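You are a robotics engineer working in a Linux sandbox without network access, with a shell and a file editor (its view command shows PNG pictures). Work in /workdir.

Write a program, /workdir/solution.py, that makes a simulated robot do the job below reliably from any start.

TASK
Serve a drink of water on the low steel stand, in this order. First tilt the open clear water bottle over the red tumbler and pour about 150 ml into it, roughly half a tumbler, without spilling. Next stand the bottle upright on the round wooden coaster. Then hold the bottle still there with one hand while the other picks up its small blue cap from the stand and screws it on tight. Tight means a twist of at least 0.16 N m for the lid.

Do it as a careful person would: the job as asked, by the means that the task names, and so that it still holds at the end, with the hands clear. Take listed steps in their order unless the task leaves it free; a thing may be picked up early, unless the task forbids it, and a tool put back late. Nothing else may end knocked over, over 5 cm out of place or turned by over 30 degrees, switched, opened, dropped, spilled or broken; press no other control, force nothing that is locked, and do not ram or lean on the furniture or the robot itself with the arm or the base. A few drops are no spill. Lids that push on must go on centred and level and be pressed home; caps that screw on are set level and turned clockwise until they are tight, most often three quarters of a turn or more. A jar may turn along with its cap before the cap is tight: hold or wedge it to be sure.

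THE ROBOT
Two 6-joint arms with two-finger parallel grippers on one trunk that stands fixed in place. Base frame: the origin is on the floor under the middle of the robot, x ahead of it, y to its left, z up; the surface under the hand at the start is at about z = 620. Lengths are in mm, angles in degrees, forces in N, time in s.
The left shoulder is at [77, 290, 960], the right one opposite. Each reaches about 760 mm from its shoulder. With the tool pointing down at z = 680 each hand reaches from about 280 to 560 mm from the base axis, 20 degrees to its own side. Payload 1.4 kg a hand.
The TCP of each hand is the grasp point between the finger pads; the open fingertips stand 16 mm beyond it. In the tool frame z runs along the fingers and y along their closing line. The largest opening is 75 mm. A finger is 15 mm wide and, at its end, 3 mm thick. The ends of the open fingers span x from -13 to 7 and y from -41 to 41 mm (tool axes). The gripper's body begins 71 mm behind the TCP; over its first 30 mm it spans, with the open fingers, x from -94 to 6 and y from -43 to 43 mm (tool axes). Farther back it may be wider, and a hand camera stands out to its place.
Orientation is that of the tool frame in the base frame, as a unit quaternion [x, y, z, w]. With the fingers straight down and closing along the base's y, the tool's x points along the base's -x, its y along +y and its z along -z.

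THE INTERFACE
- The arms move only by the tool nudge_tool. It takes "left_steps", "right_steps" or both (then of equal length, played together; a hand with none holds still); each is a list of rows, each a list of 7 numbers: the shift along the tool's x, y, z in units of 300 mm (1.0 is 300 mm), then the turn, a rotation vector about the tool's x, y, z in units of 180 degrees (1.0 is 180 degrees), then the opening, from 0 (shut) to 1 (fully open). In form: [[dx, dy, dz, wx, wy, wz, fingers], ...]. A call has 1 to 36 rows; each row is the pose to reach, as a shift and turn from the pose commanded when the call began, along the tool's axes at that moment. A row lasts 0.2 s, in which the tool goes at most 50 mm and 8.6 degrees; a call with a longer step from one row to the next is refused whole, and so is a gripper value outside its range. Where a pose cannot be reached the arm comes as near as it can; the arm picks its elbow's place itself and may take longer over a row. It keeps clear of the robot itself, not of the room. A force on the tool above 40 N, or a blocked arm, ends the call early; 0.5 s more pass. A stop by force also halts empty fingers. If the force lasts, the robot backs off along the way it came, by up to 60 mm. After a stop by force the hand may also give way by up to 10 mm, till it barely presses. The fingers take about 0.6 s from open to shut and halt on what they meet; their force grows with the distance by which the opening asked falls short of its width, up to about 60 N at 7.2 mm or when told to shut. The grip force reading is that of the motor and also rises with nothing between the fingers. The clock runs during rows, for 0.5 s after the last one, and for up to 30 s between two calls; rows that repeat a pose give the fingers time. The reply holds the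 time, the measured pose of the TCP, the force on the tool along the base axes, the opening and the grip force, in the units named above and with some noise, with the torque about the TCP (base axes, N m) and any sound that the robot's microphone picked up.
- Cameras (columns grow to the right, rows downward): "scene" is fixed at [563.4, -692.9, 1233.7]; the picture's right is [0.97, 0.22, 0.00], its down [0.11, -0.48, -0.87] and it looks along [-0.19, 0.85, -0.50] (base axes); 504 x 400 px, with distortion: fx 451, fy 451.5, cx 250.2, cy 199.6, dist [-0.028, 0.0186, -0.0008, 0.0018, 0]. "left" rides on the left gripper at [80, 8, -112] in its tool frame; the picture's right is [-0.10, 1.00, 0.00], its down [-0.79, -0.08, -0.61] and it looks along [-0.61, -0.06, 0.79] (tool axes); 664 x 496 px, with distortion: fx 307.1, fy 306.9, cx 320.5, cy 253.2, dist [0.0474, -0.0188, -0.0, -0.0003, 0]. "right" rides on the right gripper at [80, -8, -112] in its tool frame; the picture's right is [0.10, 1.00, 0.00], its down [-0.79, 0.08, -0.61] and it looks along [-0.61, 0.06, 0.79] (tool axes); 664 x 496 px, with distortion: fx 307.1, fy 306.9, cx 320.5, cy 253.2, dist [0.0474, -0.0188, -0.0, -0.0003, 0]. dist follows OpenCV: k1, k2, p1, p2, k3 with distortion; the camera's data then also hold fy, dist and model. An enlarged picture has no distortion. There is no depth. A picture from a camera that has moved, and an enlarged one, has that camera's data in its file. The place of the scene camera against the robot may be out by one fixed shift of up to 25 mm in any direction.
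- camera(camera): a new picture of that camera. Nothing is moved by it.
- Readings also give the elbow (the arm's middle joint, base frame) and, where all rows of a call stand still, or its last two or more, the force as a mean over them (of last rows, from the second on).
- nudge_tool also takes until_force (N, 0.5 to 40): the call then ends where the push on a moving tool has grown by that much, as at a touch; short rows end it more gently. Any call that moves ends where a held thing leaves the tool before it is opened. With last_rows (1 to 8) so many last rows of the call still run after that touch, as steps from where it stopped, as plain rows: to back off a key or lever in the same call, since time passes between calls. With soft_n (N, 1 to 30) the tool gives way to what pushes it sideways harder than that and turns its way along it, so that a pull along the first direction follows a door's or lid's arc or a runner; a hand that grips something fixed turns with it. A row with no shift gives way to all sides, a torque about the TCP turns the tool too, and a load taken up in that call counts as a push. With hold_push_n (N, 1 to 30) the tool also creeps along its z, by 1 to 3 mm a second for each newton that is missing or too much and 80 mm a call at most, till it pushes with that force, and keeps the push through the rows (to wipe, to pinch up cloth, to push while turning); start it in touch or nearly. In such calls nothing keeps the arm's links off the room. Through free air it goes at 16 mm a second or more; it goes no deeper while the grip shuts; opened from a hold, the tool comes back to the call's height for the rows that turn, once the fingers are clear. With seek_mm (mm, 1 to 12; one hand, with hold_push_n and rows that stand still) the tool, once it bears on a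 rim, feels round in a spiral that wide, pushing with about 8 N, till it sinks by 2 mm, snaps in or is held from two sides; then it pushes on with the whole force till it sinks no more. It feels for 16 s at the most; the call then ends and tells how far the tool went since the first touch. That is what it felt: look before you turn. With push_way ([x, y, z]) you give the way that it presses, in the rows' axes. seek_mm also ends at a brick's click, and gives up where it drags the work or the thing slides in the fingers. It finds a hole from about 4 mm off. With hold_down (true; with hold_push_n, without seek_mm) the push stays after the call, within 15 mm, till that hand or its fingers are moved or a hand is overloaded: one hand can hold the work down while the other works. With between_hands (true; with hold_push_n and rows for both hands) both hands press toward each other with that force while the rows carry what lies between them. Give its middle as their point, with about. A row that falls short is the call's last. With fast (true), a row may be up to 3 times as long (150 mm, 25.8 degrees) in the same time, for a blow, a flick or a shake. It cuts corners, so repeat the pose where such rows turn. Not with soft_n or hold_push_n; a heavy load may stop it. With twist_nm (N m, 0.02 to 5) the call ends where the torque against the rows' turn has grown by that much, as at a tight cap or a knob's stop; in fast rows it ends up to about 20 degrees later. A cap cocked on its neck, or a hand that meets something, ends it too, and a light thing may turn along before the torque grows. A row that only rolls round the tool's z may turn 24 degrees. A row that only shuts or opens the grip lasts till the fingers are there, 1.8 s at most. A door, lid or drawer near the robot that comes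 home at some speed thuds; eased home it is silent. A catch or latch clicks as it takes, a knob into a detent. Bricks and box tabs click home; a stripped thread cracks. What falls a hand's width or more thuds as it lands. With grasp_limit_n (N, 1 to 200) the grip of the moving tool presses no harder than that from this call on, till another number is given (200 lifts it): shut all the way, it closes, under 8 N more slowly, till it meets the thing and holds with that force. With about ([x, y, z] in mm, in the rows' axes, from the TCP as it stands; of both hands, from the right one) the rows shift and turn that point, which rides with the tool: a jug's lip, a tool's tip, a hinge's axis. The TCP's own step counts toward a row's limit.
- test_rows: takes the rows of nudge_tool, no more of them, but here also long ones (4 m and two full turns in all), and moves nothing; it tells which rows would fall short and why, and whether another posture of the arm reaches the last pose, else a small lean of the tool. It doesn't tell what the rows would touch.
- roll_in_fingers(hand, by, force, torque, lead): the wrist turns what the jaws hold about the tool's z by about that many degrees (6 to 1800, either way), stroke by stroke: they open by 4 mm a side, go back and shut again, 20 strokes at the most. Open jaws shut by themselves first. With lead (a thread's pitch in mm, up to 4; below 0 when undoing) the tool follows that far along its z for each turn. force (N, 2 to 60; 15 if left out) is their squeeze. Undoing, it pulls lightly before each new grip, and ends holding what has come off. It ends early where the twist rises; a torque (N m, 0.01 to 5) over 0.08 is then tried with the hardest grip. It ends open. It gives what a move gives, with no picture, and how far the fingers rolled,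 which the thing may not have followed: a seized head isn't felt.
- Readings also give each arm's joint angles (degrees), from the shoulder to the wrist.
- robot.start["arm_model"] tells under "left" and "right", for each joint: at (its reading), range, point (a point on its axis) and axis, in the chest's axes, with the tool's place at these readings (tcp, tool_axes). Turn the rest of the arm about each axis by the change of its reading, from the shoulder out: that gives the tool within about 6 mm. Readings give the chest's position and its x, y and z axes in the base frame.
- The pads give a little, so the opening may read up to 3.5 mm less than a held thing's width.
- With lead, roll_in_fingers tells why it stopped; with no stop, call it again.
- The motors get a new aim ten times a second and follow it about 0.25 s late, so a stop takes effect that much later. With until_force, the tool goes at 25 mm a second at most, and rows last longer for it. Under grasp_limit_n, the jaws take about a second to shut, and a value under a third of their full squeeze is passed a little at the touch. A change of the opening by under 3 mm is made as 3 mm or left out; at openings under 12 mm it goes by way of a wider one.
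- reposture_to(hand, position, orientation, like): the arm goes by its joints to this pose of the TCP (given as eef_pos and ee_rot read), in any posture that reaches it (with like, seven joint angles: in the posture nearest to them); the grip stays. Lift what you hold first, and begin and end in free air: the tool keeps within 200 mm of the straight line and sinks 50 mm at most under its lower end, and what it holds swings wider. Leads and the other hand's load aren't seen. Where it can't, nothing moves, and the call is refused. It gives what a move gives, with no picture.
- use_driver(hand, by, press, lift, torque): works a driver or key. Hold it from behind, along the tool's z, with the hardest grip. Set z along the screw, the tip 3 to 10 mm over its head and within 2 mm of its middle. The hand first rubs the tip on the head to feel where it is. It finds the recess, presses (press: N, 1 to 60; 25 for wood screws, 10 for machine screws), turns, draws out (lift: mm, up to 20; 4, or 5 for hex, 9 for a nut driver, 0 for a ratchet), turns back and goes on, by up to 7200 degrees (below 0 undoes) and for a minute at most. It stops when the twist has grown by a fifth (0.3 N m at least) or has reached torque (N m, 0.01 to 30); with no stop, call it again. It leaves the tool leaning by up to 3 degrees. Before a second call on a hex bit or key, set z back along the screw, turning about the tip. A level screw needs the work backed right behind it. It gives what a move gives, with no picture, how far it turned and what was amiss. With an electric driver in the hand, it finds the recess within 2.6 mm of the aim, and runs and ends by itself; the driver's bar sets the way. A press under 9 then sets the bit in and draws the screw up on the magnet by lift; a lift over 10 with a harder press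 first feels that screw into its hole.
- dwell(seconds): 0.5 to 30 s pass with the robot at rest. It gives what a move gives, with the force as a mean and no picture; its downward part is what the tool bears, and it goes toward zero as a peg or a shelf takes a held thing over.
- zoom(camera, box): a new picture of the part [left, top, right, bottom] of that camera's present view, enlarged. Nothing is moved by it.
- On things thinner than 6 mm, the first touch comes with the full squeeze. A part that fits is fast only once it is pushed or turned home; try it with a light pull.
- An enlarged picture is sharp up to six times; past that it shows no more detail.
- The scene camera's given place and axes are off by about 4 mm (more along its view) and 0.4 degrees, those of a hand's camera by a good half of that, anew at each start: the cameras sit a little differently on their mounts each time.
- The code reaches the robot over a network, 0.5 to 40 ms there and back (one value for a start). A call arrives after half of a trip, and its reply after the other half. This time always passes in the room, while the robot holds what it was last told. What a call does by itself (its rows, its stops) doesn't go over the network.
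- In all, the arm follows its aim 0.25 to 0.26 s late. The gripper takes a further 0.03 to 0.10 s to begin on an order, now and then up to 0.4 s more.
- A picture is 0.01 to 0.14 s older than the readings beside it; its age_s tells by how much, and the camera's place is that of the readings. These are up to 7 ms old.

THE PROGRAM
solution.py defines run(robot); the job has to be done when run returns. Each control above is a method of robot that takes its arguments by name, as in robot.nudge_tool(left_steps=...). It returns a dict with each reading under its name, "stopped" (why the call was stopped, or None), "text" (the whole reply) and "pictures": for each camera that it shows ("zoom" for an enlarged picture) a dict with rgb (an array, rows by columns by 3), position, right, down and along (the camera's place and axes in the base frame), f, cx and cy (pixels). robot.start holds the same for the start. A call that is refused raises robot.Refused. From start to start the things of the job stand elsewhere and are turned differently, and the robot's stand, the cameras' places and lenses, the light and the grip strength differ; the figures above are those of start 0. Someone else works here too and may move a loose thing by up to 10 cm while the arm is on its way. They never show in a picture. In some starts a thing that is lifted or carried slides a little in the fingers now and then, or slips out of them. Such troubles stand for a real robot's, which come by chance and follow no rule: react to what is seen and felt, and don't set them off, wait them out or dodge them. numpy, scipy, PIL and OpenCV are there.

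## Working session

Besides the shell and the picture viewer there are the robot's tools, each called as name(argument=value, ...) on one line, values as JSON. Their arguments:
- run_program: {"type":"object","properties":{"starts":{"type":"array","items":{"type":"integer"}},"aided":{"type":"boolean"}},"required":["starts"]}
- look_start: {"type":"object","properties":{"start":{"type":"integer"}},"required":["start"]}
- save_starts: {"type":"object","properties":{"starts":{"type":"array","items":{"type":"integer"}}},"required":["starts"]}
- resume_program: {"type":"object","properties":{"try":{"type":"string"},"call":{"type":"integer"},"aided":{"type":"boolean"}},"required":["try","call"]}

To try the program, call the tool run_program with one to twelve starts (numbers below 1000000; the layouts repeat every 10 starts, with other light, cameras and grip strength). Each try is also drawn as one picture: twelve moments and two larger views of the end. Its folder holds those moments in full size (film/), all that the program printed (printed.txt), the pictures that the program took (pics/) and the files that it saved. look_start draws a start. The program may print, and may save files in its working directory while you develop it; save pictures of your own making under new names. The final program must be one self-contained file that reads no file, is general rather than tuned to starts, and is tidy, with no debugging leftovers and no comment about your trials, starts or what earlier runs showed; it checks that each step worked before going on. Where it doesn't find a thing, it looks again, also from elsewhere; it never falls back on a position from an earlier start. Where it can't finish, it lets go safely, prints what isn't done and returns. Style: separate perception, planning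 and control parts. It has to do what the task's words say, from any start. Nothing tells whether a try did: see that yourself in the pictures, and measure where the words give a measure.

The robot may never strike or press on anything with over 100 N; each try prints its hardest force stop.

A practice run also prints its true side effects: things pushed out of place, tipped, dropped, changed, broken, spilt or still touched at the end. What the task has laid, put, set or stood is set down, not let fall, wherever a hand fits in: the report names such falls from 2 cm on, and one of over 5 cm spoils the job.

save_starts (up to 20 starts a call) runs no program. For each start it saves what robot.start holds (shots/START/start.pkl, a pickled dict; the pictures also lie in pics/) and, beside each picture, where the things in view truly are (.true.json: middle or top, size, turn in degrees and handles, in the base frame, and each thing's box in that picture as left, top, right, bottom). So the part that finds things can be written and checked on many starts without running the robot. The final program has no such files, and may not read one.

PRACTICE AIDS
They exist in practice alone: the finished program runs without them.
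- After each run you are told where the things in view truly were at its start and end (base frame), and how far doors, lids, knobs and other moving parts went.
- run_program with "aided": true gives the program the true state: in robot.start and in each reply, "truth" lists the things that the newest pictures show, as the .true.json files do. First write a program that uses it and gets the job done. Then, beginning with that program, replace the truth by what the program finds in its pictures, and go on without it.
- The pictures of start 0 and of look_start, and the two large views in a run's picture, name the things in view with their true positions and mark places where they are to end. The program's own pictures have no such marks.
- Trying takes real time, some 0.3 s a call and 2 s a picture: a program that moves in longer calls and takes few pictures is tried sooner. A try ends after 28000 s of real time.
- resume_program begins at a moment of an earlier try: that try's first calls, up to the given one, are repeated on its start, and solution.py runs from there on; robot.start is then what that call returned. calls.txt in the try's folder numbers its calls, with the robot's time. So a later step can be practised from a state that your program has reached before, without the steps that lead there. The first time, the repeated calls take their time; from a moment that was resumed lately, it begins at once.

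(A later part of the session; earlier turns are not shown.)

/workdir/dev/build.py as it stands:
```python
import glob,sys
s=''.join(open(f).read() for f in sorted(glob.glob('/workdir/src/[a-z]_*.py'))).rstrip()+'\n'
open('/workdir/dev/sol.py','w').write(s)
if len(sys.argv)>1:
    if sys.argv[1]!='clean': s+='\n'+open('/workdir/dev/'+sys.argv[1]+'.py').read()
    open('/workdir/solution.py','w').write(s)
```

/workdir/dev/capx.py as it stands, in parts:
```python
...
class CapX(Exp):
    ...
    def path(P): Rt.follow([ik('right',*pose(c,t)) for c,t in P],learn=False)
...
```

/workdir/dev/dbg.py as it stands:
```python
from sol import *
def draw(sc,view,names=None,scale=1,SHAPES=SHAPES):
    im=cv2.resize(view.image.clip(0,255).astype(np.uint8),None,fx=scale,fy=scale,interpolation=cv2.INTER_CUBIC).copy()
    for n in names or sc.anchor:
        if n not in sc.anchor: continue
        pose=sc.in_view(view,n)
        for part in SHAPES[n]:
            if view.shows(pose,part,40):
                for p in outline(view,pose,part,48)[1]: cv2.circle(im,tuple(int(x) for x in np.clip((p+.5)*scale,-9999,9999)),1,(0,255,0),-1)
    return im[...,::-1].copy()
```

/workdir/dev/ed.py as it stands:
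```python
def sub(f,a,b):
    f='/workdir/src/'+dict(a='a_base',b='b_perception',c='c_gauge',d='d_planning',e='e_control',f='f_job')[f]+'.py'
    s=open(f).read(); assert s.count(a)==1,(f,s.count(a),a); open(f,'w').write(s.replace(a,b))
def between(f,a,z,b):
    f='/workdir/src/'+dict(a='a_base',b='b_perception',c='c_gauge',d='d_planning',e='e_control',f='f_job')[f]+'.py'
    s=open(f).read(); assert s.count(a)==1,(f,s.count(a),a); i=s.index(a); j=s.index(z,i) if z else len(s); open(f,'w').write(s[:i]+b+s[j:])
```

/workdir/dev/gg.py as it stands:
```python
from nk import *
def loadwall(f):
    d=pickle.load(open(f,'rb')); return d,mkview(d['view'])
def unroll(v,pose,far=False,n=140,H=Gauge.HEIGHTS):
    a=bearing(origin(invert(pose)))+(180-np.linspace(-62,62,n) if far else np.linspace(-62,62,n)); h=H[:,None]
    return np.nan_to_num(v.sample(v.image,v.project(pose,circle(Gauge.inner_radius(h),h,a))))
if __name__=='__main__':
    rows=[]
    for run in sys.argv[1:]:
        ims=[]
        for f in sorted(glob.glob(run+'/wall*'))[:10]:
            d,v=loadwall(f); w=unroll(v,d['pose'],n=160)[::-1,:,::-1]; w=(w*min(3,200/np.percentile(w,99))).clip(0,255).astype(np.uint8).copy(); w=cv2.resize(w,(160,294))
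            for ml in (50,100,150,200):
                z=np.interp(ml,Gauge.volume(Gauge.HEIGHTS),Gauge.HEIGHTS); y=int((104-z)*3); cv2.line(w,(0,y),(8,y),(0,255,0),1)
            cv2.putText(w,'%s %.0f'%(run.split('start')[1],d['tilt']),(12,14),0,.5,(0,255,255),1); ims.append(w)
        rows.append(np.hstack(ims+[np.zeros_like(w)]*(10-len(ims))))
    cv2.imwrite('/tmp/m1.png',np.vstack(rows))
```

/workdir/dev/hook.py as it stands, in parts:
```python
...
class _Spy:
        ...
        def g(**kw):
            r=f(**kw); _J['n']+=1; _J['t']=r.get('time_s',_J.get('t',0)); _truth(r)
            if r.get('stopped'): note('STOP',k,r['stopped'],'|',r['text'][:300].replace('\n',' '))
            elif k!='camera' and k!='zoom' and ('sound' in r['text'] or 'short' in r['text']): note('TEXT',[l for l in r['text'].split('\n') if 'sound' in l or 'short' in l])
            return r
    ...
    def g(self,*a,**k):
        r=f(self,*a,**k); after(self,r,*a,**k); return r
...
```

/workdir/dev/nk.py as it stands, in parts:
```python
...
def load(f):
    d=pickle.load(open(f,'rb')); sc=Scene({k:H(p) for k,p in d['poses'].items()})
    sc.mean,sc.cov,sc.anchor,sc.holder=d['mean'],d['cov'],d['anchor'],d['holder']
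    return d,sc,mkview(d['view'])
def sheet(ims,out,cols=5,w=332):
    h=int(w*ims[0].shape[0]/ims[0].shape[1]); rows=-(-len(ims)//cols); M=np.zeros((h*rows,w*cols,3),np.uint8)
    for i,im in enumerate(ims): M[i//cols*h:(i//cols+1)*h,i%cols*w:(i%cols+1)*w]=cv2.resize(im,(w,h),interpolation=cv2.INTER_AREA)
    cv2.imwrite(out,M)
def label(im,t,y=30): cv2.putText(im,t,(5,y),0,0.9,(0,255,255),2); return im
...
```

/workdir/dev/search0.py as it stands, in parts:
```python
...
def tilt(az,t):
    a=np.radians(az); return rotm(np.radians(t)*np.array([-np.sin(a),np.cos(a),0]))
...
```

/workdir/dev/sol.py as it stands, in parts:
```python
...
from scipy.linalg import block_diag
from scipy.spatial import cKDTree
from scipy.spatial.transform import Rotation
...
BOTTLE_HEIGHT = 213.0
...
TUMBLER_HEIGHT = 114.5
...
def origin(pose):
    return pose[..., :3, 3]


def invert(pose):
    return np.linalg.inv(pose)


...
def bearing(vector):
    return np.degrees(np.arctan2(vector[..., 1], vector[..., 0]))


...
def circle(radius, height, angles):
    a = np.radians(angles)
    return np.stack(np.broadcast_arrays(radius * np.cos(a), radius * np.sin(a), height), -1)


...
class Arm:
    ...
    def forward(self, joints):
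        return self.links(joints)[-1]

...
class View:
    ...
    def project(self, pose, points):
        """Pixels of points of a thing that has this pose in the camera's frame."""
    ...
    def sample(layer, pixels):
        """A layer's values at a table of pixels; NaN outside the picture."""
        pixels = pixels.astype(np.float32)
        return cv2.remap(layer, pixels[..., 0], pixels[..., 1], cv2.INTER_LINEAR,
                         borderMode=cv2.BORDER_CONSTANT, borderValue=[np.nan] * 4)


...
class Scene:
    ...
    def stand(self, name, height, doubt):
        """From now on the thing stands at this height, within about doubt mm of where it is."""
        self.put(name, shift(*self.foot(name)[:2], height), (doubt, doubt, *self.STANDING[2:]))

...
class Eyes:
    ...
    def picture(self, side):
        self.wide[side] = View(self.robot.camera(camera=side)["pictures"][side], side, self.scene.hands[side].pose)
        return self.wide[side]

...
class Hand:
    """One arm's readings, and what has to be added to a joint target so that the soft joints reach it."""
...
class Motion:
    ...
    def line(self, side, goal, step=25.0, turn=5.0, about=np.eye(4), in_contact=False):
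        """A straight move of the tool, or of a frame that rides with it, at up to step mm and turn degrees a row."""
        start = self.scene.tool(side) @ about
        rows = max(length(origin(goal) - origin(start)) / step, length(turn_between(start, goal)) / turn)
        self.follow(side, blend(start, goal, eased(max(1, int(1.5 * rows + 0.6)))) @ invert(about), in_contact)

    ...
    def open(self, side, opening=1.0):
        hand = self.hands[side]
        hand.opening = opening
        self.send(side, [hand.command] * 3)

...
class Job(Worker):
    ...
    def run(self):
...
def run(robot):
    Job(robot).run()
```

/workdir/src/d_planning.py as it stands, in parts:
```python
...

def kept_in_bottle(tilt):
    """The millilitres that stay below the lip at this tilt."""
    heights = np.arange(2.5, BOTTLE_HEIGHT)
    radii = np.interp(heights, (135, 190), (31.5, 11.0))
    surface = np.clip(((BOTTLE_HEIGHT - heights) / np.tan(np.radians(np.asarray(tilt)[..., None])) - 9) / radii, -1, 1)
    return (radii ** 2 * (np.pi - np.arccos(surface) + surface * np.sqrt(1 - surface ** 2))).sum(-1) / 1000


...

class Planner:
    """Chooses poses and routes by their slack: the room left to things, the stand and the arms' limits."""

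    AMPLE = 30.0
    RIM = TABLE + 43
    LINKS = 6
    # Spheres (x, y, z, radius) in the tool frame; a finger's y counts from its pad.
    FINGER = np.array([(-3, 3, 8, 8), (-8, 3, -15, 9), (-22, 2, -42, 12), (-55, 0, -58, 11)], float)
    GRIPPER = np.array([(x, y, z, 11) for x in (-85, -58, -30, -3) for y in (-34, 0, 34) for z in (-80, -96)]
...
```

View /tmp/m1.png

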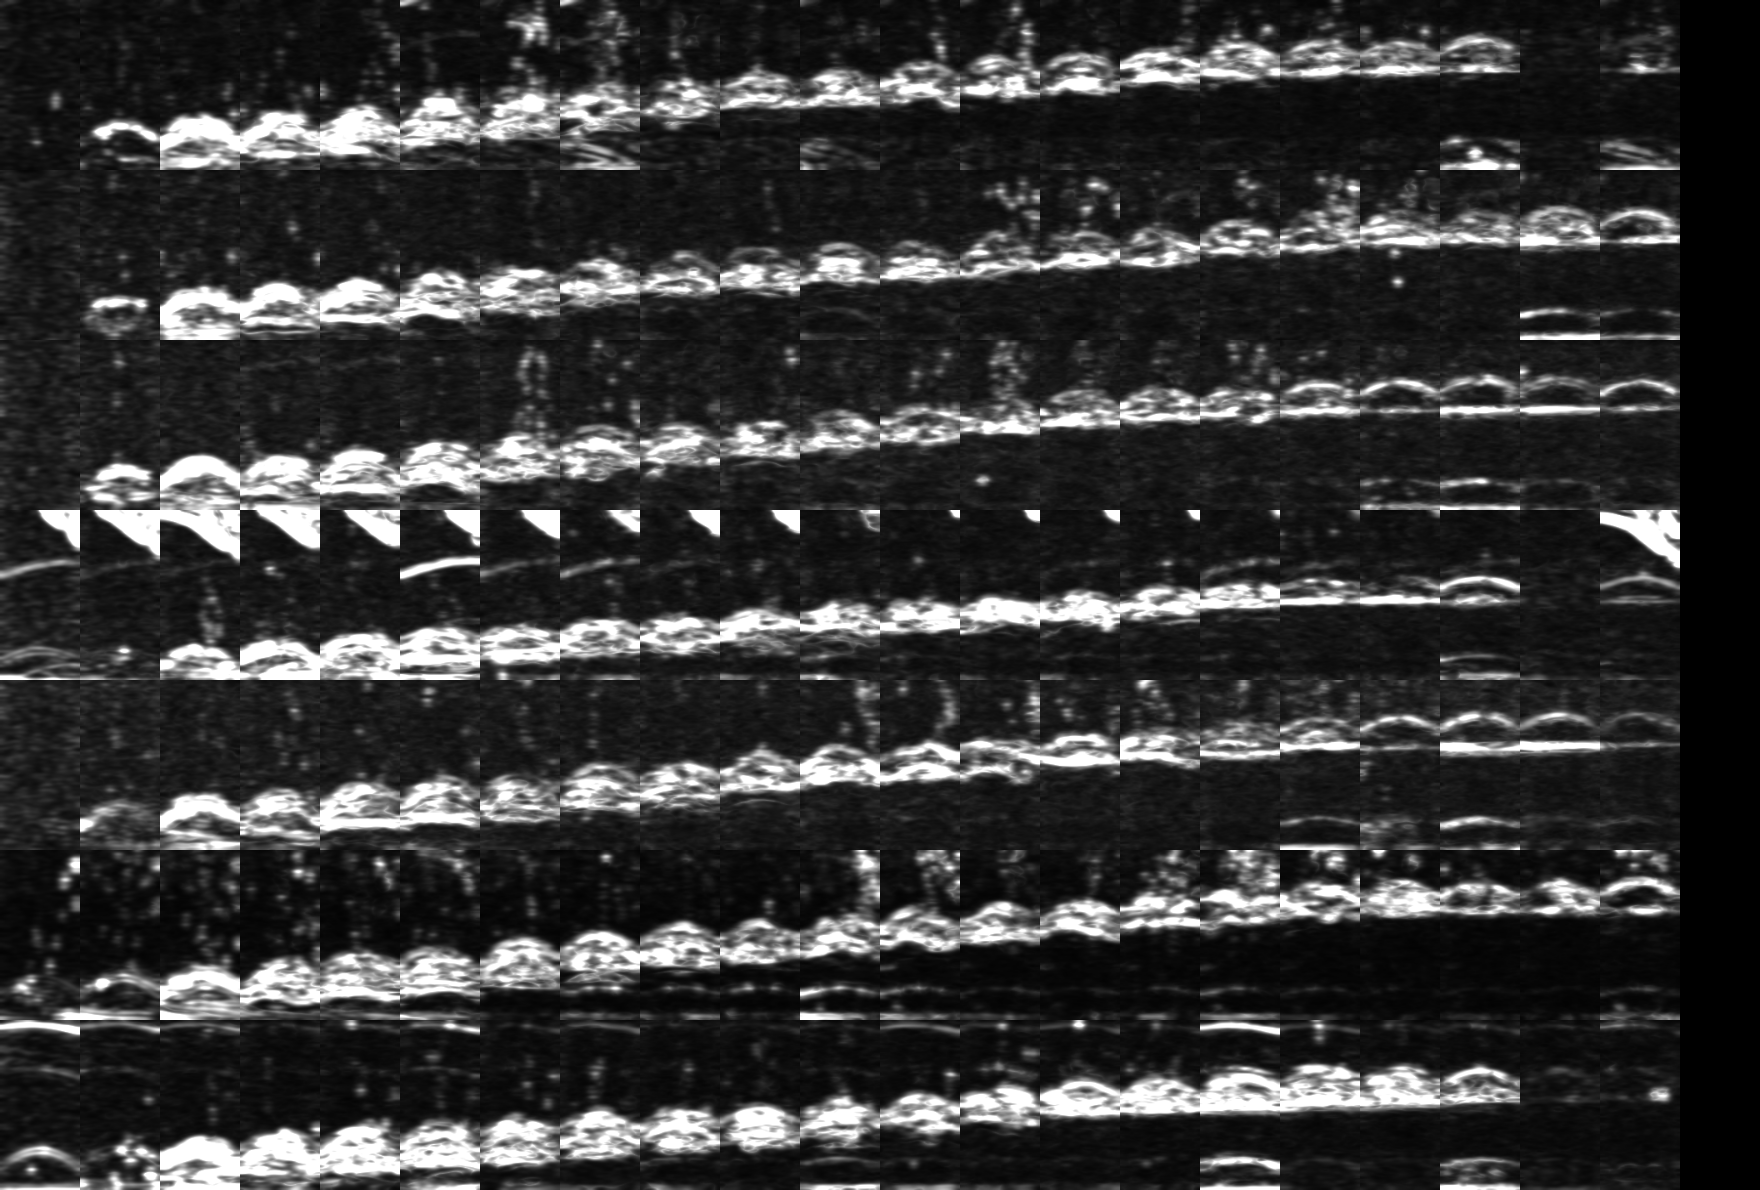

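```bash
cd /workdir; cp -r src src_v3; cat > src/c_gauge.py <<'E'
def kept_in_bottle(tilt):
    """The millilitres that stay below the bottle's lip at this tilt."""
    heights = np.arange(2.5, BOTTLE_HEIGHT)
    radii = np.interp(heights, (135, 190), (31.5, 11.0))
    surface = np.clip(((BOTTLE_HEIGHT - heights) / np.tan(np.radians(np.asarray(tilt)[..., None])) - 9) / radii, -1, 1)
    return (radii ** 2 * (np.pi - np.arccos(surface) + surface * np.sqrt(1 - surface ** 2))).sum(-1) / 1000


def tilt_that_keeps(millilitres):
    tilts = np.arange(100.0, 40.0, -0.5)
    return float(np.interp(millilitres, kept_in_bottle(tilts), tilts))


class Gauge:
    """Follows the water in the tumbler through its wall.

    The surface ripples, so it is the band that looks like no earlier picture. Its lower edge is weighed
    against what the bottle's tilt should have added. Below zero, an amount is what is lacking for a flow.
    """

    STEP = 0.5
    HEIGHTS = np.arange(4.0, 104.0, STEP)
    AMOUNTS = np.arange(-250.0, 260.0)
    FLOOR = 6.5

    def __init__(self, eyes, side):
        self.eyes, self.side = eyes, side
        self.belief = (self.AMOUNTS < 0) * np.exp(self.AMOUNTS / 60)
        self.walls = []

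    @classmethod
    def inner_radius(cls, height):
        return np.interp(height, (cls.FLOOR, TUMBLER_HEIGHT), (26.5, 33.6))

    @classmethod
    def volume(cls, level):
        """Millilitres in the tumbler up to this height over the stand."""
        low, high = cls.inner_radius(cls.FLOOR), cls.inner_radius(level)
        return np.pi / 3 * (level - cls.FLOOR) * (low * low + low * high + high * high) / 1000

    @property
    def amount(self):
        return max(0.0, self.AMOUNTS[np.searchsorted(np.cumsum(self.belief), self.belief.sum() / 2)])

    def wall(self):
        """The fine detail of the near wall, unrolled: by height and angle."""
        scene, heights = self.eyes.scene, self.HEIGHTS[:, None]
        view = self.eyes.close_up(self.side, scene.pose("tumbler"), 57, 70) or self.eyes.picture(self.side)
        pose = scene.in_view(view, "tumbler")
        points = circle(self.inner_radius(heights), heights, bearing(origin(invert(pose))) + np.linspace(-50, 50, 96))
        red = np.log(np.nan_to_num(view.sample(view.image, view.project(pose, points))[..., 0]) + 8)
        return gaussian_filter(red, (0.8, 2)) - gaussian_filter(red, (4, 2))

    def begin(self):
        """Take the picture that the next ones are compared with."""
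        self.walls = [self.wall()]

    def expect(self, more):
        """The bottle has been tilted so as to give this many millilitres more."""
        moved = np.interp(self.AMOUNTS - more, self.AMOUNTS, self.belief, left=0)
        self.belief = 0.97 * gaussian_filter(moved, 2 + 0.3 * more) + 0.03 * gaussian_filter(moved, 20)

    def read(self):
        """Weigh a new picture; gives how clearly it shows a surface at the level now believed."""
        wall = self.wall()
        novelty = np.min([gaussian_filter(np.abs(wall - earlier), (1, 4)) for earlier in self.walls], 0)
        self.walls.append(wall)
        stir = np.median(np.log1p(novelty / np.median(novelty)), 1) - np.log(2)
        above, below = (np.mean([np.interp(self.HEIGHTS + up, self.HEIGHTS, stir, left=0) for up in band], 0)
                        for band in (np.arange(-1, 4, self.STEP), np.arange(-6, -2, self.STEP)))
        edge = np.interp(self.AMOUNTS, self.volume(self.HEIGHTS), above - below)
        self.belief = self.belief * np.exp(6 * np.where(self.AMOUNTS > 0, edge - 0.2, 0))
        self.belief /= self.belief.sum()
        return np.interp(self.amount, self.AMOUNTS, edge)


E
python3 - <<'E'
import sys; sys.path.insert(0,'dev')
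from ed import *
sub('a','from scipy.spatial import cKDTree','from scipy.ndimage import gaussian_filter\nfrom scipy.spatial import cKDTree')
between('d','def kept_in_bottle','class Planner','')
E
cat dev/ed.py; grep -n "class Planner" -B5 src/d_planning.py; python3 dev/build.py; cat > dev/g3.py <<'E'
from gg import *
class Sc:
    def pose(s,n): return None
    def in_view(s,v,n): return s.p
class Ey:
    scene=Sc()
    def close_up(s,*a): return s.v
def replay(run,skip=1,draw=True):
    ey=Ey(); g=Gauge(ey,'right'); ims=[]; out=[]; steep=None
    for i,f in enumerate(sorted(glob.glob(run+'/wall*'))[::skip]):
        d,ey.v=loadwall(f); ey.scene.p=d['pose']
        if i==0: g.begin(); steep=d['tilt']; continue
        new=max(steep,d['tilt']); g.expect(float(kept_in_bottle(steep)-kept_in_bottle(new))); steep=new; pre=g.amount; c=g.read(); out.append('%.0f>%.0f(%.1f)'%(pre,g.amount,c))
        w=unroll(ey.v,d['pose'],n=80,H=np.arange(6,104,.25))[::-1,:,::-1]; w=cv2.resize(w,(80,196)); w=w[...,2]; w=((w/np.median(w)-1)*500+128).clip(0,255).astype(np.uint8); w=cv2.cvtColor(w,cv2.COLOR_GRAY2BGR)
        z=np.interp(g.amount,Gauge.volume(Gauge.HEIGHTS),Gauge.HEIGHTS); y=int((104-z)*2); cv2.line(w,(0,y),(14,y),(0,0,255),1); cv2.line(w,(66,y),(80,y),(0,0,255),1)
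        cv2.putText(w,'%.0f'%g.amount,(10,14),0,.4,(0,255,255),1); ims.append(w)
    print(run.split('/')[-1],' '.join(out))
    return np.hstack((ims+[np.zeros_like(ims[0])]*24)[:24])
if __name__=='__main__':
    cv2.imwrite('/tmp/m1.png',np.vstack([replay(r) for r in sys.argv[1:]]))
E
cd dev; python3 g3.py ../runs/035_start*
```

```text
def sub(f,a,b):
    f='/workdir/src/'+dict(a='a_base',b='b_perception',c='c_gauge',d='d_planning',e='e_control',f='f_job')[f]+'.py'
    s=open(f).read(); assert s.count(a)==1,(f,s.count(a),a); open(f,'w').write(s.replace(a,b))
def between(f,a,z,b):
    f='/workdir/src/'+dict(a='a_base',b='b_perception',c='c_gauge',d='d_planning',e='e_control',f='f_job')[f]+'.py'
    s=open(f).read(); assert s.count(a)==1,(f,s.count(a),a); i=s.index(a); j=s.index(z,i) if z else len(s); open(f,'w').write(s[:i]+b+s[j:])
29-    short = np.interp(tilt, (0, 40), (95, 0))
30-    return (shift(tumbler[0], tumbler[1], lip) @ spin(2, direction) @ shift(x=-short) @ spin(1, tilt)
31-            @ shift(x=-12, z=-BOTTLE_HEIGHT) @ spin(2, twist))
32-
33-
34:class Planner:
035_start12 0>0(-0.0) 0>0(0.5) 0>1(1.6) 12>12(1.1) 23>17(1.1) 31>32(1.0) 38>39(0.8) 46>50(0.5) 62>68(0.9) 81>85(1.4) 85>86(1.4) 107>93(1.0) 102>101(1.6) 101>105(1.5) 132>123(1.6) 123>127(1.3) 127>130(1.5) 130>134(1.6) 134>136(1.1) 136>137(0.1) 137>138(1.0)
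035_start14 0>0(0.1) 0>0(0.3) 0>1(1.2) 10>15(0.8) 24>19(1.3) 30>26(1.4) 38>33(0.9) 43>44(0.8) 48>56(1.0) 70>67(0.9) 79>77(1.3) 82>82(1.3) 93>90(0.9) 102>100(1.4) 109>103(1.2) 120>118(1.1) 118>123(1.1) 123>129(1.0) 129>135(1.2) 135>134(1.2) 134>137(1.3)
035_start16 0>0(0.0) 0>6(0.9) 15>3(0.7) 14>17(0.7) 26>19(1.3) 34>29(1.0) 38>37(1.0) 49>44(0.6) 45>56(0.8) 71>71(1.1) 77>79(1.0) 96>92(1.2) 101>106(1.4) 123>117(1.4) 117>122(1.2) 128>128(1.0) 128>132(1.3) 132>134(0.7) 134>135(1.2) 139>138(1.4) 138>139(0.8)
035_start19 0>0(0.2) 0>0(0.1) 0>1(1.0) 8>1(1.3) 13>2(1.0) 14>17(1.1) 24>21(1.3) 34>28(1.0) 40>35(1.0) 42>44(0.5) 51>58(0.6) 67>63(1.5) 71>72(1.0) 87>80(1.2) 90>89(1.0) 101>99(1.6) 99>102(1.6) 102>104(1.8) 104>103(1.2) 103>103(0.2) 103>104(0.8)
035_start3 0>0(-0.0) 0>0(0.4) 0>1(0.8) 14>16(0.8) 28>26(1.6) 35>33(1.6) 38>35(1.0) 48>50(1.1) 60>61(0.6) 76>78(1.3) 87>88(1.3) 97>95(1.4) 104>104(0.9) 113>118(1.5) 131>127(1.5) 143>131(1.3) 131>142(1.4) 142>142(0.6) 143>139(1.4) 139>141(1.5) 141>143(0.6)
035_start5 0>0(0.6) 0>1(0.8) 5>2(0.8) 11>19(1.2) 31>26(1.5) 35>30(1.5) 38>37(1.3) 57>65(0.7) 66>69(1.4) 73>75(1.7) 93>89(1.1) 104>99(1.5) 100>104(1.7) 120>117(1.5) 122>129(1.6) 142>137(1.4) 137>142(1.5) 141>147(1.8) 147>150(1.7) 150>152(1.9) 152>152(1.3)
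035_start8 0>0(0.3) 0>1(0.9) 7>1(1.2) 13>16(1.0) 24>19(1.3) 31>27(1.3) 37>31(1.3) 39>39(1.4) 48>49(1.2) 56>55(1.4) 70>70(0.9) 79>78(1.2) 98>90(1.3) 98>100(1.8) 100>103(1.7) 113>108(1.6) 108>111(1.6) 112>114(1.7) 115>118(1.0) 118>120(0.4) 120>122(0.5)
```

View /tmp/m1.png

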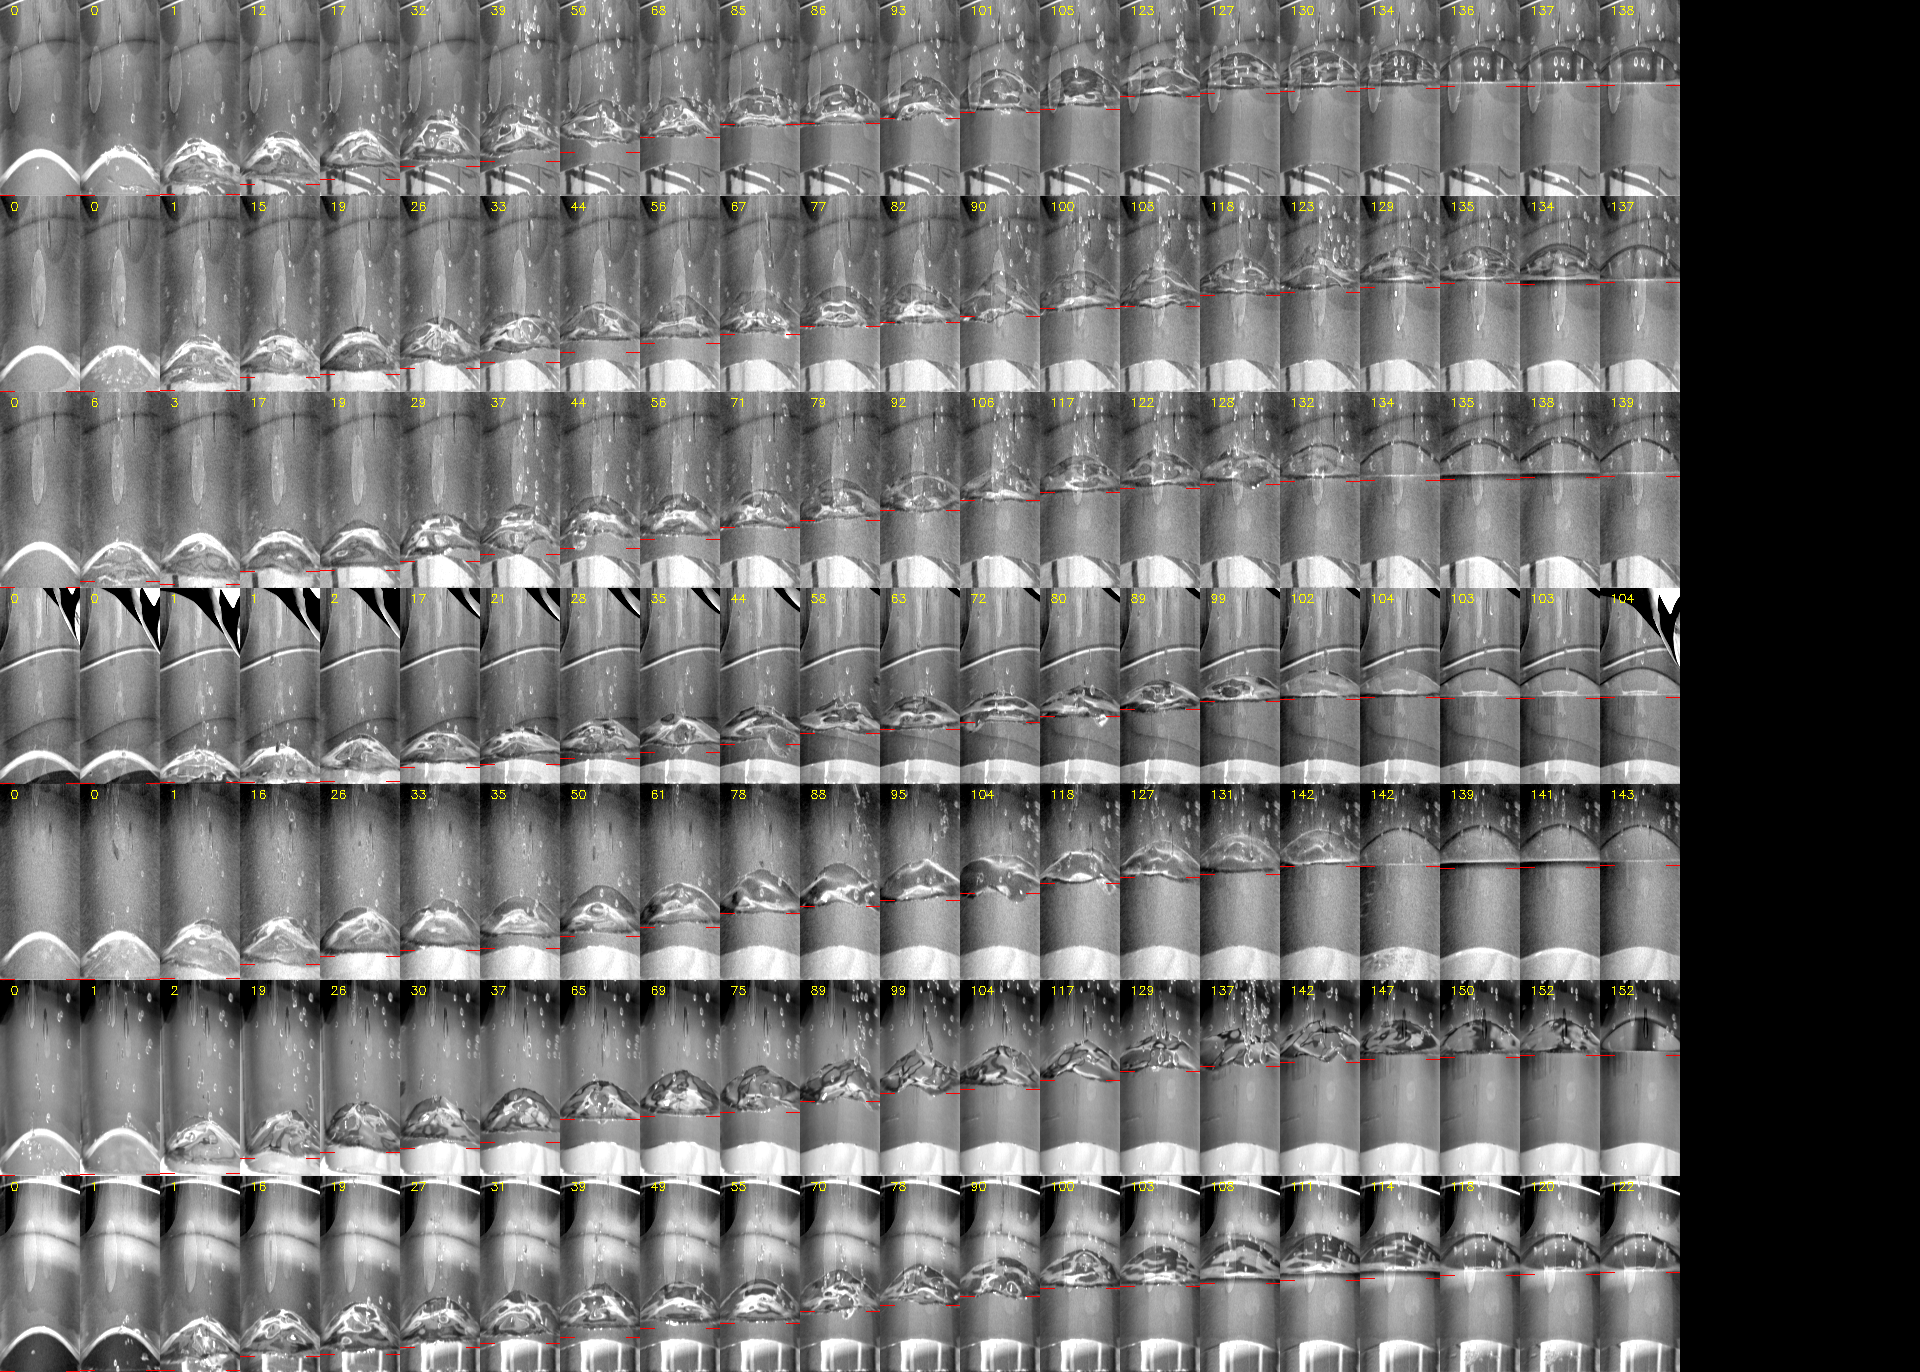

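```bash
cd /workdir; grep -n "" runs/035_start5/log.txt | sed -n 1,75p | cut -c1-210; ls runs/035_start5 | tr '\n' ' '
```

```text
1:    3   look#3 r coa[5 6 0] tum[ 6  7 -1] bot[6 6 1] cap[6 7 0] miss: [3.1 1.3 1. ] [0. 0.] BAD
2:    7   look#5 l coa[6 2 0] tum[8 2 0] bot[6 2 1] cap[8 2 0] miss: [-2.8 -1.6  2.4] [-0.1  0. ] 
3:    8 plan grasp the bottle [28] 
4:   14   look#10 l bot[4 2 1] miss:coa,tum,cap [-2.8 -2.5  1.7] [-0.  -0.1] 
5:   16   look#14 l bot[4 3 1] miss:coa,tum,cap [-2.7 -2.4  1.7] [-0. -0.] 
6:   19   look#20 l bot[4 4 1] miss:coa,tum,cap [-2.7 -2.4  1.6] [ 0. -0.] 
7:   22 shut left 60.60
8:   22   look#23 l bot[ 5  5 -1]0/1 miss: [-2.7 -2.4  1.6] [ 0. -0.] 
9:   25   look#27 l bot[6 4 0]1/0 miss: [-2.7 -2.4  1.6] [ 0. -0.] 
10:   27   look#29 l bot[5 4 1]1/1 miss: [-2.7 -2.4  1.6] [ 0. -0.] 
11:   27 plan pour [169] tum9,jt11
12:   27 plan watch the tumbler [78] 
13:   31   look#32 r tum[ 6 -2  0] miss:coa,bot,cap [3.5 1.3 0.6] [0.1 0.1] 
14:   36   look#34 l tum[ 5 -2  0] bot[5 4 0]0/0 miss: [-2.6 -2.4  1.9] [0.3 0. ] 
15:   36   look#38 r tum[ 4 -1  0] bot[5 2 0]0/1 miss: [3.8 1.3 0.7] [0.1 0. ] 
16:   42   look#40 l tum[ 6 -2  0] bot[3 1 0]48/47 miss: [-2.8 -2.3  1.9] [0.1 0. ] 
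17:   42   look#44 r tum[ 5 -1  0] bot[4 1 0]48/48 miss: [3.9 1.3 0.6] [ 0.2 -0. ] 
18:   44   look#46 l bot[4 0 2]56/56 miss:tum [-2.8 -2.4  1.8] [0.1 0. ] 
19:   44   look#50 r tum[ 5 -1  0] bot[4 0 1]56/56 miss: [3.9 1.3 0.5] [ 0.2 -0. ] 
20:   52 pour 65.61 65.35 False None
21:   56 pour 68.85 68.95 False None
22:   58 MOVED tumbler [ 3. -1.  0.] tilt 0
23:   59 pour 71.13 70.97 True None
24:   62 pour 72.88 72.22 True 63.65
25:   65 pour 74.29 74.12 True 68.06
26:   65   look#67 l tum[2 2 0] bot[ 4  1 -1]74/74 miss: [-2.8 -2.4  1.8] [ 0.1 -0. ] 
27:   65   look#69 r tum[4 0 0] miss:bot [4.  1.3 0.6] [ 0.2 -0.1] BAD
28:   68 pour 75.46 75.26 True 59.27
29:   71 pour 76.46 76.02 True None
30:   73 pour 77.31 77.72 True 66.16
31:   76 pour 78.06 77.88 True 71.87
32:   78 pour 78.72 78.16 True 79.57
33:   78   look#85 l tum[4 1 0] bot[ 5  0 -3]79/78 miss: [-2.7 -2.4  1.9] [-0. -0.] 
34:   78   look#87 r tum[5 0 0] miss:bot [4.  1.3 0.5] [ 0.2 -0.1] BAD
35:   81 pour 79.31 79.31 True None
36:   82 MOVED tumbler [2. 1. 0.] tilt 0
37:   84 pour 79.85 80.10 True 108.05
38:   86 pour 80.36 80.18 True 110.77
39:   89 pour 80.86 80.93 True 135.81
40:   91 pour 81.34 81.20 True 134.39
41:   91   look#103 l tum[4 2 0] bot[ 6  2 -2]82/81 miss: [-2.7 -2.3  1.9] [-0. -0.] 
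42:   91   look#105 r tum[4 1 0] miss:bot [4.  1.3 0.6] [ 0.2 -0.1] BAD
43:   94 pour 81.81 81.79 True 171.50
44:   97 wait True 150.15
45:   99 wait True 154.51
46:  102 wait True 155.24
47:  104 wait True 156.70
48:  109 back True 158.17
49:  116 NOFOLLOW [ 11.8  96.2  31.5 -18.9 109.9 -71.6] [ 1.  83.1 39.1 -8.7 74.2 -8.8] [ 0.7 83.3 38.8 -9.3 73.3 -9.6] [  1.1  84.7  38.9  -4.5  74.3 -10.1] [-0.1  1.9  1.6  5.3 -0.2 -1. ] 7.58
50:  117 TROUBLE the left arm did not follow
51:  118   look#123 l bot[4 2 3]3/3 miss: [-2.7 -2.4  1.9] [-0. -0.] 
52:  118 TROUBLE there is no room to pour
53:  118 TROUBLE there is no room to pour
54:  118 TROUBLE there is no room to pour
55:  118 TROUBLE there is no room to pour
56:  128   look#128 l bot[3 3 1]1/1 miss: [-2.7 -2.4  1.9] [-0. -0.] 
57:  141 END
calls.txt film film.png log.txt look_003.pkl look_005.pkl look_010.pkl look_014.pkl look_020.pkl look_023.pkl look_027.pkl look_029.pkl look_032.pkl look_034.pkl look_038.pkl look_040.pkl look_044.pkl look_046.pkl look_050.pkl look_067.pkl look_069.pkl look_085.pkl look_087.pkl look_103.pkl look_105.pkl look_123.pkl look_128.pkl pics printed.txt solution.py wall_051.pkl wall_054.pkl wall_057.pkl wall_060.pkl wall_063.pkl wall_066.pkl wall_072.pkl wall_075.pkl wall_078.pkl wall_081.pkl wall_084.pkl wall_090.pkl wall_093.pkl wall_096.pkl wall_099.pkl wall_102.pkl wall_108.pkl wall_110.pkl wall_112.pkl wall_114.pkl wall_116.pkl wall_119.pkl 
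```

```bash
cd /workdir; cat > dev/lk.py <<'E'
from nk import *
ims=[]
for f in sys.argv[1:]:
    d=pickle.load(open(f,'rb'))
    if 'pics' in d:
        for p in d['pics']: ims.append(label(cv2.imdecode(p['rgb'],1)[...,::-1].copy(),f.split('/')[-1][:-4]+d['side'][0]))
    else: ims.append(label(d['view']['rgb'][...,::-1].copy(),f.split('/')[-1][:-4]))
sheet(ims,'/tmp/m1.png',min(3,len(ims)),600)
E
cd dev; python3 lk.py ../runs/035_start5/look_{067,087,103}.pkl ../runs/035_start5/wall_{060,102}.pkl; ls ../runs/035_start5/film
```

```text
00_0s.png
01_14s.png
02_25s.png
03_36s.png
04_51s.png
05_62s.png
06_78s.png
07_89s.png
08_99s.png
09_116s.png
10_132s.png
11_141s.png
```

View /tmp/m1.png

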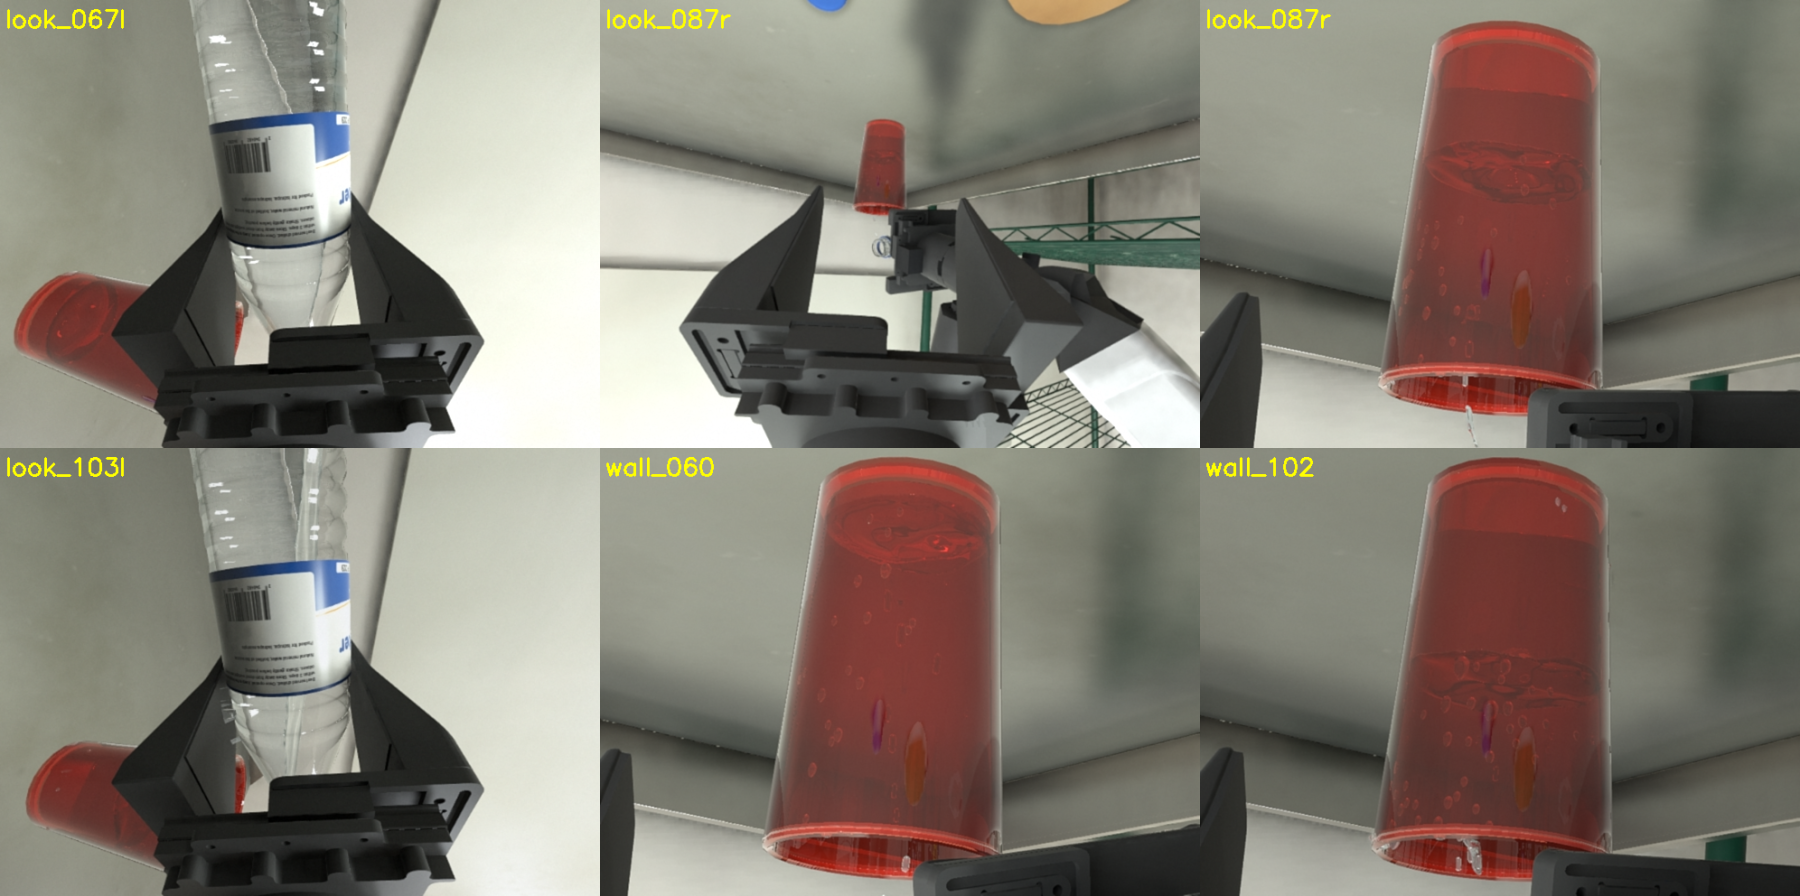

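```bash
cd /workdir; sed -n 1,32p runs/035_start8/log.txt | cut -c1-330; echo; sed -n 1,45p runs/035_start14/log.txt | cut -c1-200; grep -h NOFOLLOW -B2 runs/03[345]*/log.txt | cut -c1-260 | head -40
```

```text
    3   look#3 r coa[11 -5  0] tum[19 -8  0] bot[26 -8  1] cap[ 2 -9  0] miss: [3.1 3.1 0.2] [0. 0.] BAD
    7   look#5 l coa[-1 -4  0] bot[-2 -2  1] cap[ 1 -5  0] miss:tum [ 0.7  1.6 -4.5] [-0.  0.] 
    8 plan grasp the bottle [24] rim15
   15   look#12 l tum[ 2 -1 -1] bot[-3 -3  1] miss:coa,cap [-0.   2.  -4.5] [-0.1 -0. ] 
   18   look#17 l tum[4 2 0] bot[-6 -1  0] miss:coa,cap [-0.1  1.9 -5. ] [ 0.3 -0. ] 
   20 TEXT [left hand out of reach, approached as far as the arm can: row 3 (row 3: the arm would meet the robot's body; short by 3.0 mm and 1.0 degrees)]
   21   look#23 l bot[-5 -2  0] miss:coa,tum,cap [-0.   2.  -4.7] [-0.  0.] 
   22 TEXT [left hand out of reach, approached as far as the arm can: row 1 (row 1: the arm would meet the robot's body; short by 6.0 mm and 0.0 degrees)]
   22 NOFOLLOW [ 37.3  48.4 154.3 -68.7 148.2  45.4] [ 32.   53.4 151.7 -77.7 144.1  37.5] [ 31.4  56.5 151.3 -83.7 144.5  34.5] [ 37.3  48.4 154.3 -68.7 148.2  45.4] [-0.4  2.5 -0.  -5.8  0.5 -2.8] 10.32
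   23 TROUBLE the left arm did not follow
   24 plan grasp the bottle [25] rim15
   26   look#30 l tum[2 2 0] bot[-5 -3  0] miss:coa,cap [ 0.   2.  -4.6] [-0.2  0. ] 
   29   look#35 l tum[2 2 0] bot[-6 -2  0] miss:coa,cap [ 0.1  2.  -4.6] [0.2 0. ] 
   32   look#41 l bot[-5 -1  0] miss:coa,tum,cap [ 0.1  2.  -4.6] [ 0. -0.] 
   36 shut left 59.80
   36   look#45 l bot[-4 -2 -1]0/1 miss: [ 0.1  2.  -4.6] [ 0. -0.] 
   39   look#49 l bot[-4 -2  1]1/1 miss: [ 0.1  2.  -4.6] [ 0. -0.] 
   41   look#51 l bot[-3 -2  0]0/0 miss: [ 0.1  2.  -4.6] [ 0. -0.] 
   41 plan pour [299] tum12
   41 plan watch the tumbler [162] 
   46   look#54 r coa[ 2 -1  0] tum[-2  0  0] bot[-2 -3  0]0/0 miss:cap [ 3.2  1.8 -3.1] [ 0.  -0.1] 
   47   look#56 l tum[-1  1  0] bot[-3 -3  0]1/1 miss: [ 0.1  2.  -4.7] [-0.  0.] 
   47   look#60 r tum[-3  0  0] bot[-2 -3  0]1/1 miss: [ 3.2  1.8 -3.1] [ 0.1 -0.1] 
   53   look#62 l bot[-2 -1  1]47/48 miss:tum [ 0.2  2.  -4.7] [-0. -0.] 
   53   look#66 r tum[-3 -1  0] bot[-2 -2  0]47/48 miss: [ 3.3  1.8 -3.1] [ 0.1 -0.1] 
   55   look#68 l tum[-4 -1  0] bot[-1 -2  1]55/55 miss: [-0.   2.  -4.7] [-0.2  0. ] 
   55   look#70 r tum[-3  0  0] miss:bot [ 3.3  1.8 -3.1] [ 0.1 -0.1] BAD
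   63 pour 65.61 65.33 False None
   67 pour 68.85 68.88 False None
   71 pour 71.13 71.24 True 56.78
   74 pour 72.88 73.22 True 58.02
   77 pour 74.29 74.33 True 71.87

    3   look#3 r coa[-3 10  0] tum[-9 13  0] cap[ 3 13  0] miss:bot [-2.7  0.5 -1.3] [-0.  0.] BAD
    9   look#7 l coa[2 3 0] tum[ 2  2 -1] bot[-1  4  1] cap[4 3 0] miss: [ 2.4 -2.   6.7] [ 0. -0.] 
   11 plan grasp the bottle [20] 
   13   look#12 l bot[-4  5  1] miss:coa,tum,cap [ 3.4 -2.2  6.6] [0.1 0. ] 
   17   look#18 l bot[-4  4  1] miss:coa,tum,cap [ 3.5 -2.2  6.5] [0.1 0.1] 
   19   look#23 l bot[-4  3  1] miss:coa,tum,cap [ 3.5 -2.3  6.4] [0.1 0.1] 
   23 shut left 60.80
   23   look#27 l bot[-3  2 -1]0/0 miss: [ 3.5 -2.3  6.4] [0.1 0. ] 
   27 STOP nudge_tool stopped in row 3 (left hand): the held thing left the tool; the commanded pose is now the measured one | time_s: 26.6 left_eef_pos: [628.1, 301.1, 804.0] left_ee_rot: [0.033, 0.7
   27 TROUBLE the left arm was stopped: stopped in row 3 (left hand): the held thing left the tool; the commanded pose is now the measured one
   33 plan grasp the bottle [20] 
   35   look#39 l bot[38  0  1] miss:coa,tum,cap [ 3.5 -2.3  6.4] [0.1 0. ] BAD
   38   look#44 l bot[37  1  0] miss:coa,tum,cap [ 3.7 -2.3  6.3] [0.3 0. ] BAD
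   40   look#49 l bot[-3  1  0] miss:coa,tum,cap [ 3.8 -2.3  6.3] [0.1 0. ] 
   44 plan grasp the bottle [20] 
   44   look#55 l bot[-5  3  0] miss:coa,tum,cap [ 3.6 -2.4  6.3] [ 0.  -0.1] 
   46   look#59 l bot[-4  4  0] miss:coa,tum,cap [ 3.6 -2.5  6.3] [-0.1 -0.1] 
   50   look#65 l bot[-5  4  0] miss:coa,tum,cap [ 3.6 -2.5  6.3] [ 0.  -0.1] 
   53 shut left 60.40
   53   look#68 l bot[-4  3 -1]0/0 miss: [ 3.6 -2.5  6.3] [ 0.  -0.1] 
   56   look#72 l bot[-2  3  3]1/1 miss: [ 3.6 -2.5  6.3] [ 0. -0.] 
   57   look#74 l bot[-2  5  3]0/0 miss: [ 3.6 -2.5  6.3] [ 0. -0.] 
   57 plan pour [223] tum12
   57 plan watch the tumbler [114] 
   60   look#77 r coa[0 2 0] tum[-1  0 -1] miss:bot,cap [-2.6  1.6  1.4] [ 0.1 -0. ] 
   63   look#79 l tum[-2 -1 -1] bot[-2  3  1]1/2 miss: [ 3.7 -2.4  6.3] [0.4 0. ] 
   63   look#81 r tum[-2 -1 -1] miss:bot [-2.5  1.6  1.3] [ 0.1 -0. ] BAD
   69   look#83 l bot[-1  2  4]47/47 miss:tum [ 3.7 -2.4  6.3] [0. 0.] 
   69   look#87 r tum[-3 -1  0] bot[-3  2  0]47/47 miss: [-2.3  1.4  1.1] [ 0.2 -0. ] 
   71   look#89 l tum[-4  0  0] bot[-3  1  1]55/55 miss: [ 3.6 -2.6  6.3] [ 0.1 -0.1] 
   71   look#93 r tum[-3 -1  0] bot[-4  1  0]55/56 miss: [-2.2  1.4  1. ] [ 0.2 -0.1] 
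   79 pour 65.61 65.41 False None
   83 pour 68.85 69.00 False None
   86 pour 71.13 71.26 True 56.78
   89 pour 72.88 72.66 True 61.14
   92 pour 74.29 74.15 True None
   92   look#110 l tum[-3 -1  0] bot[-4  0  1]74/74 miss: [ 3.6 -2.6  6.3] [ 0.1 -0. ] 
   92   look#112 r tum[-3 -1  0] miss:bot [-2.2  1.4  1. ] [ 0.2 -0.1] BAD
   95 pour 75.46 75.50 True 74.43
   98 pour 76.46 76.65 True None
  100 pour 77.31 77.52 True 59.89
  103 pour 78.06 77.80 True 63.02
  105 pour 78.72 78.74 True 69.33
  105   look#128 l tum[-2  0  0] bot[-4 -1  1]79/79 miss: [ 3.6 -2.5  6.3] [0.1 0.1] 
  105   look#132 r tum[-4 -1 -1] bot[-5 -1  0]79/79 miss: [-2.1  1.4  0.9] [ 0.2 -0.1] 
  104 wait True 156.70
  109 back True 158.17
  116 NOFOLLOW [ 11.8  96.2  31.5 -18.9 109.9 -71.6] [ 1.  83.1 39.1 -8.7 74.2 -8.8] [ 0.7 83.3 38.8 -9.3 73.3 -9.6] [  1.1  84.7  38.9  -4.5  74.3 -10.1] [-0.1  1.9  1.6  5.3 -0.2 -1. ] 7.58
--
   21   look#23 l bot[-5 -2  0] miss:coa,tum,cap [-0.   2.  -4.7] [-0.  0.] 
   22 TEXT [left hand out of reach, approached as far as the arm can: row 1 (row 1: the arm would meet the robot's body; short by 6.0 mm and 0.0 degrees)]
   22 NOFOLLOW [ 37.3  48.4 154.3 -68.7 148.2  45.4] [ 32.   53.4 151.7 -77.7 144.1  37.5] [ 31.4  56.5 151.3 -83.7 144.5  34.5] [ 37.3  48.4 154.3 -68.7 148.2  45.4] [-0.4  2.5 -0.  -5.8  0.5 -2.8] 10.32
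```

```bash
cd /workdir; cat > dev/selfcol.py <<'E'
import pickle
def run(robot):
    rng=np.random.default_rng(int(robot.start['left_eef_pos'][0]*10)); out=[]
    hand=Hand('left',robot.start); arm=hand.arm
    robot.reposture_to(hand='right',position=[330,-420,1000],orientation=[0,1,0,0])
    while len(out)<700:
        q=rng.uniform(arm.LIMITS[:,0]+3,arm.LIMITS[:,1]-3); q[0]=rng.uniform(-40,90); q[1]=rng.uniform(-10,110)
        T=arm.forward(q); p=origin(T)
        if not(640<p[2]<1000 and 300<p[0]<700 and -100<p[1]<400 and T[2,2]<0.1): continue
        if q[2]<100 and rng.random()<0.7: continue
        path=np.linspace(hand.joints,q,25)[1:]
        poses=invert(hand.pose)@arm.forward(path); turns=Rotation.from_matrix(poses[:,:3,:3]).as_rotvec(degrees=True)
        rows=np.column_stack([origin(poses)/300,turns/180,np.ones(len(path))])
        try: r=robot.test_rows(left_steps=rows.tolist())
        except robot.Refused as e: out.append((path,'REF '+str(e))); continue
        out.append((path,r['text']))
    pickle.dump(out,open('sc.pkl','wb')); print(list(r.keys()))
E
python3 dev/build.py selfcol
```

```text
(no output)
```

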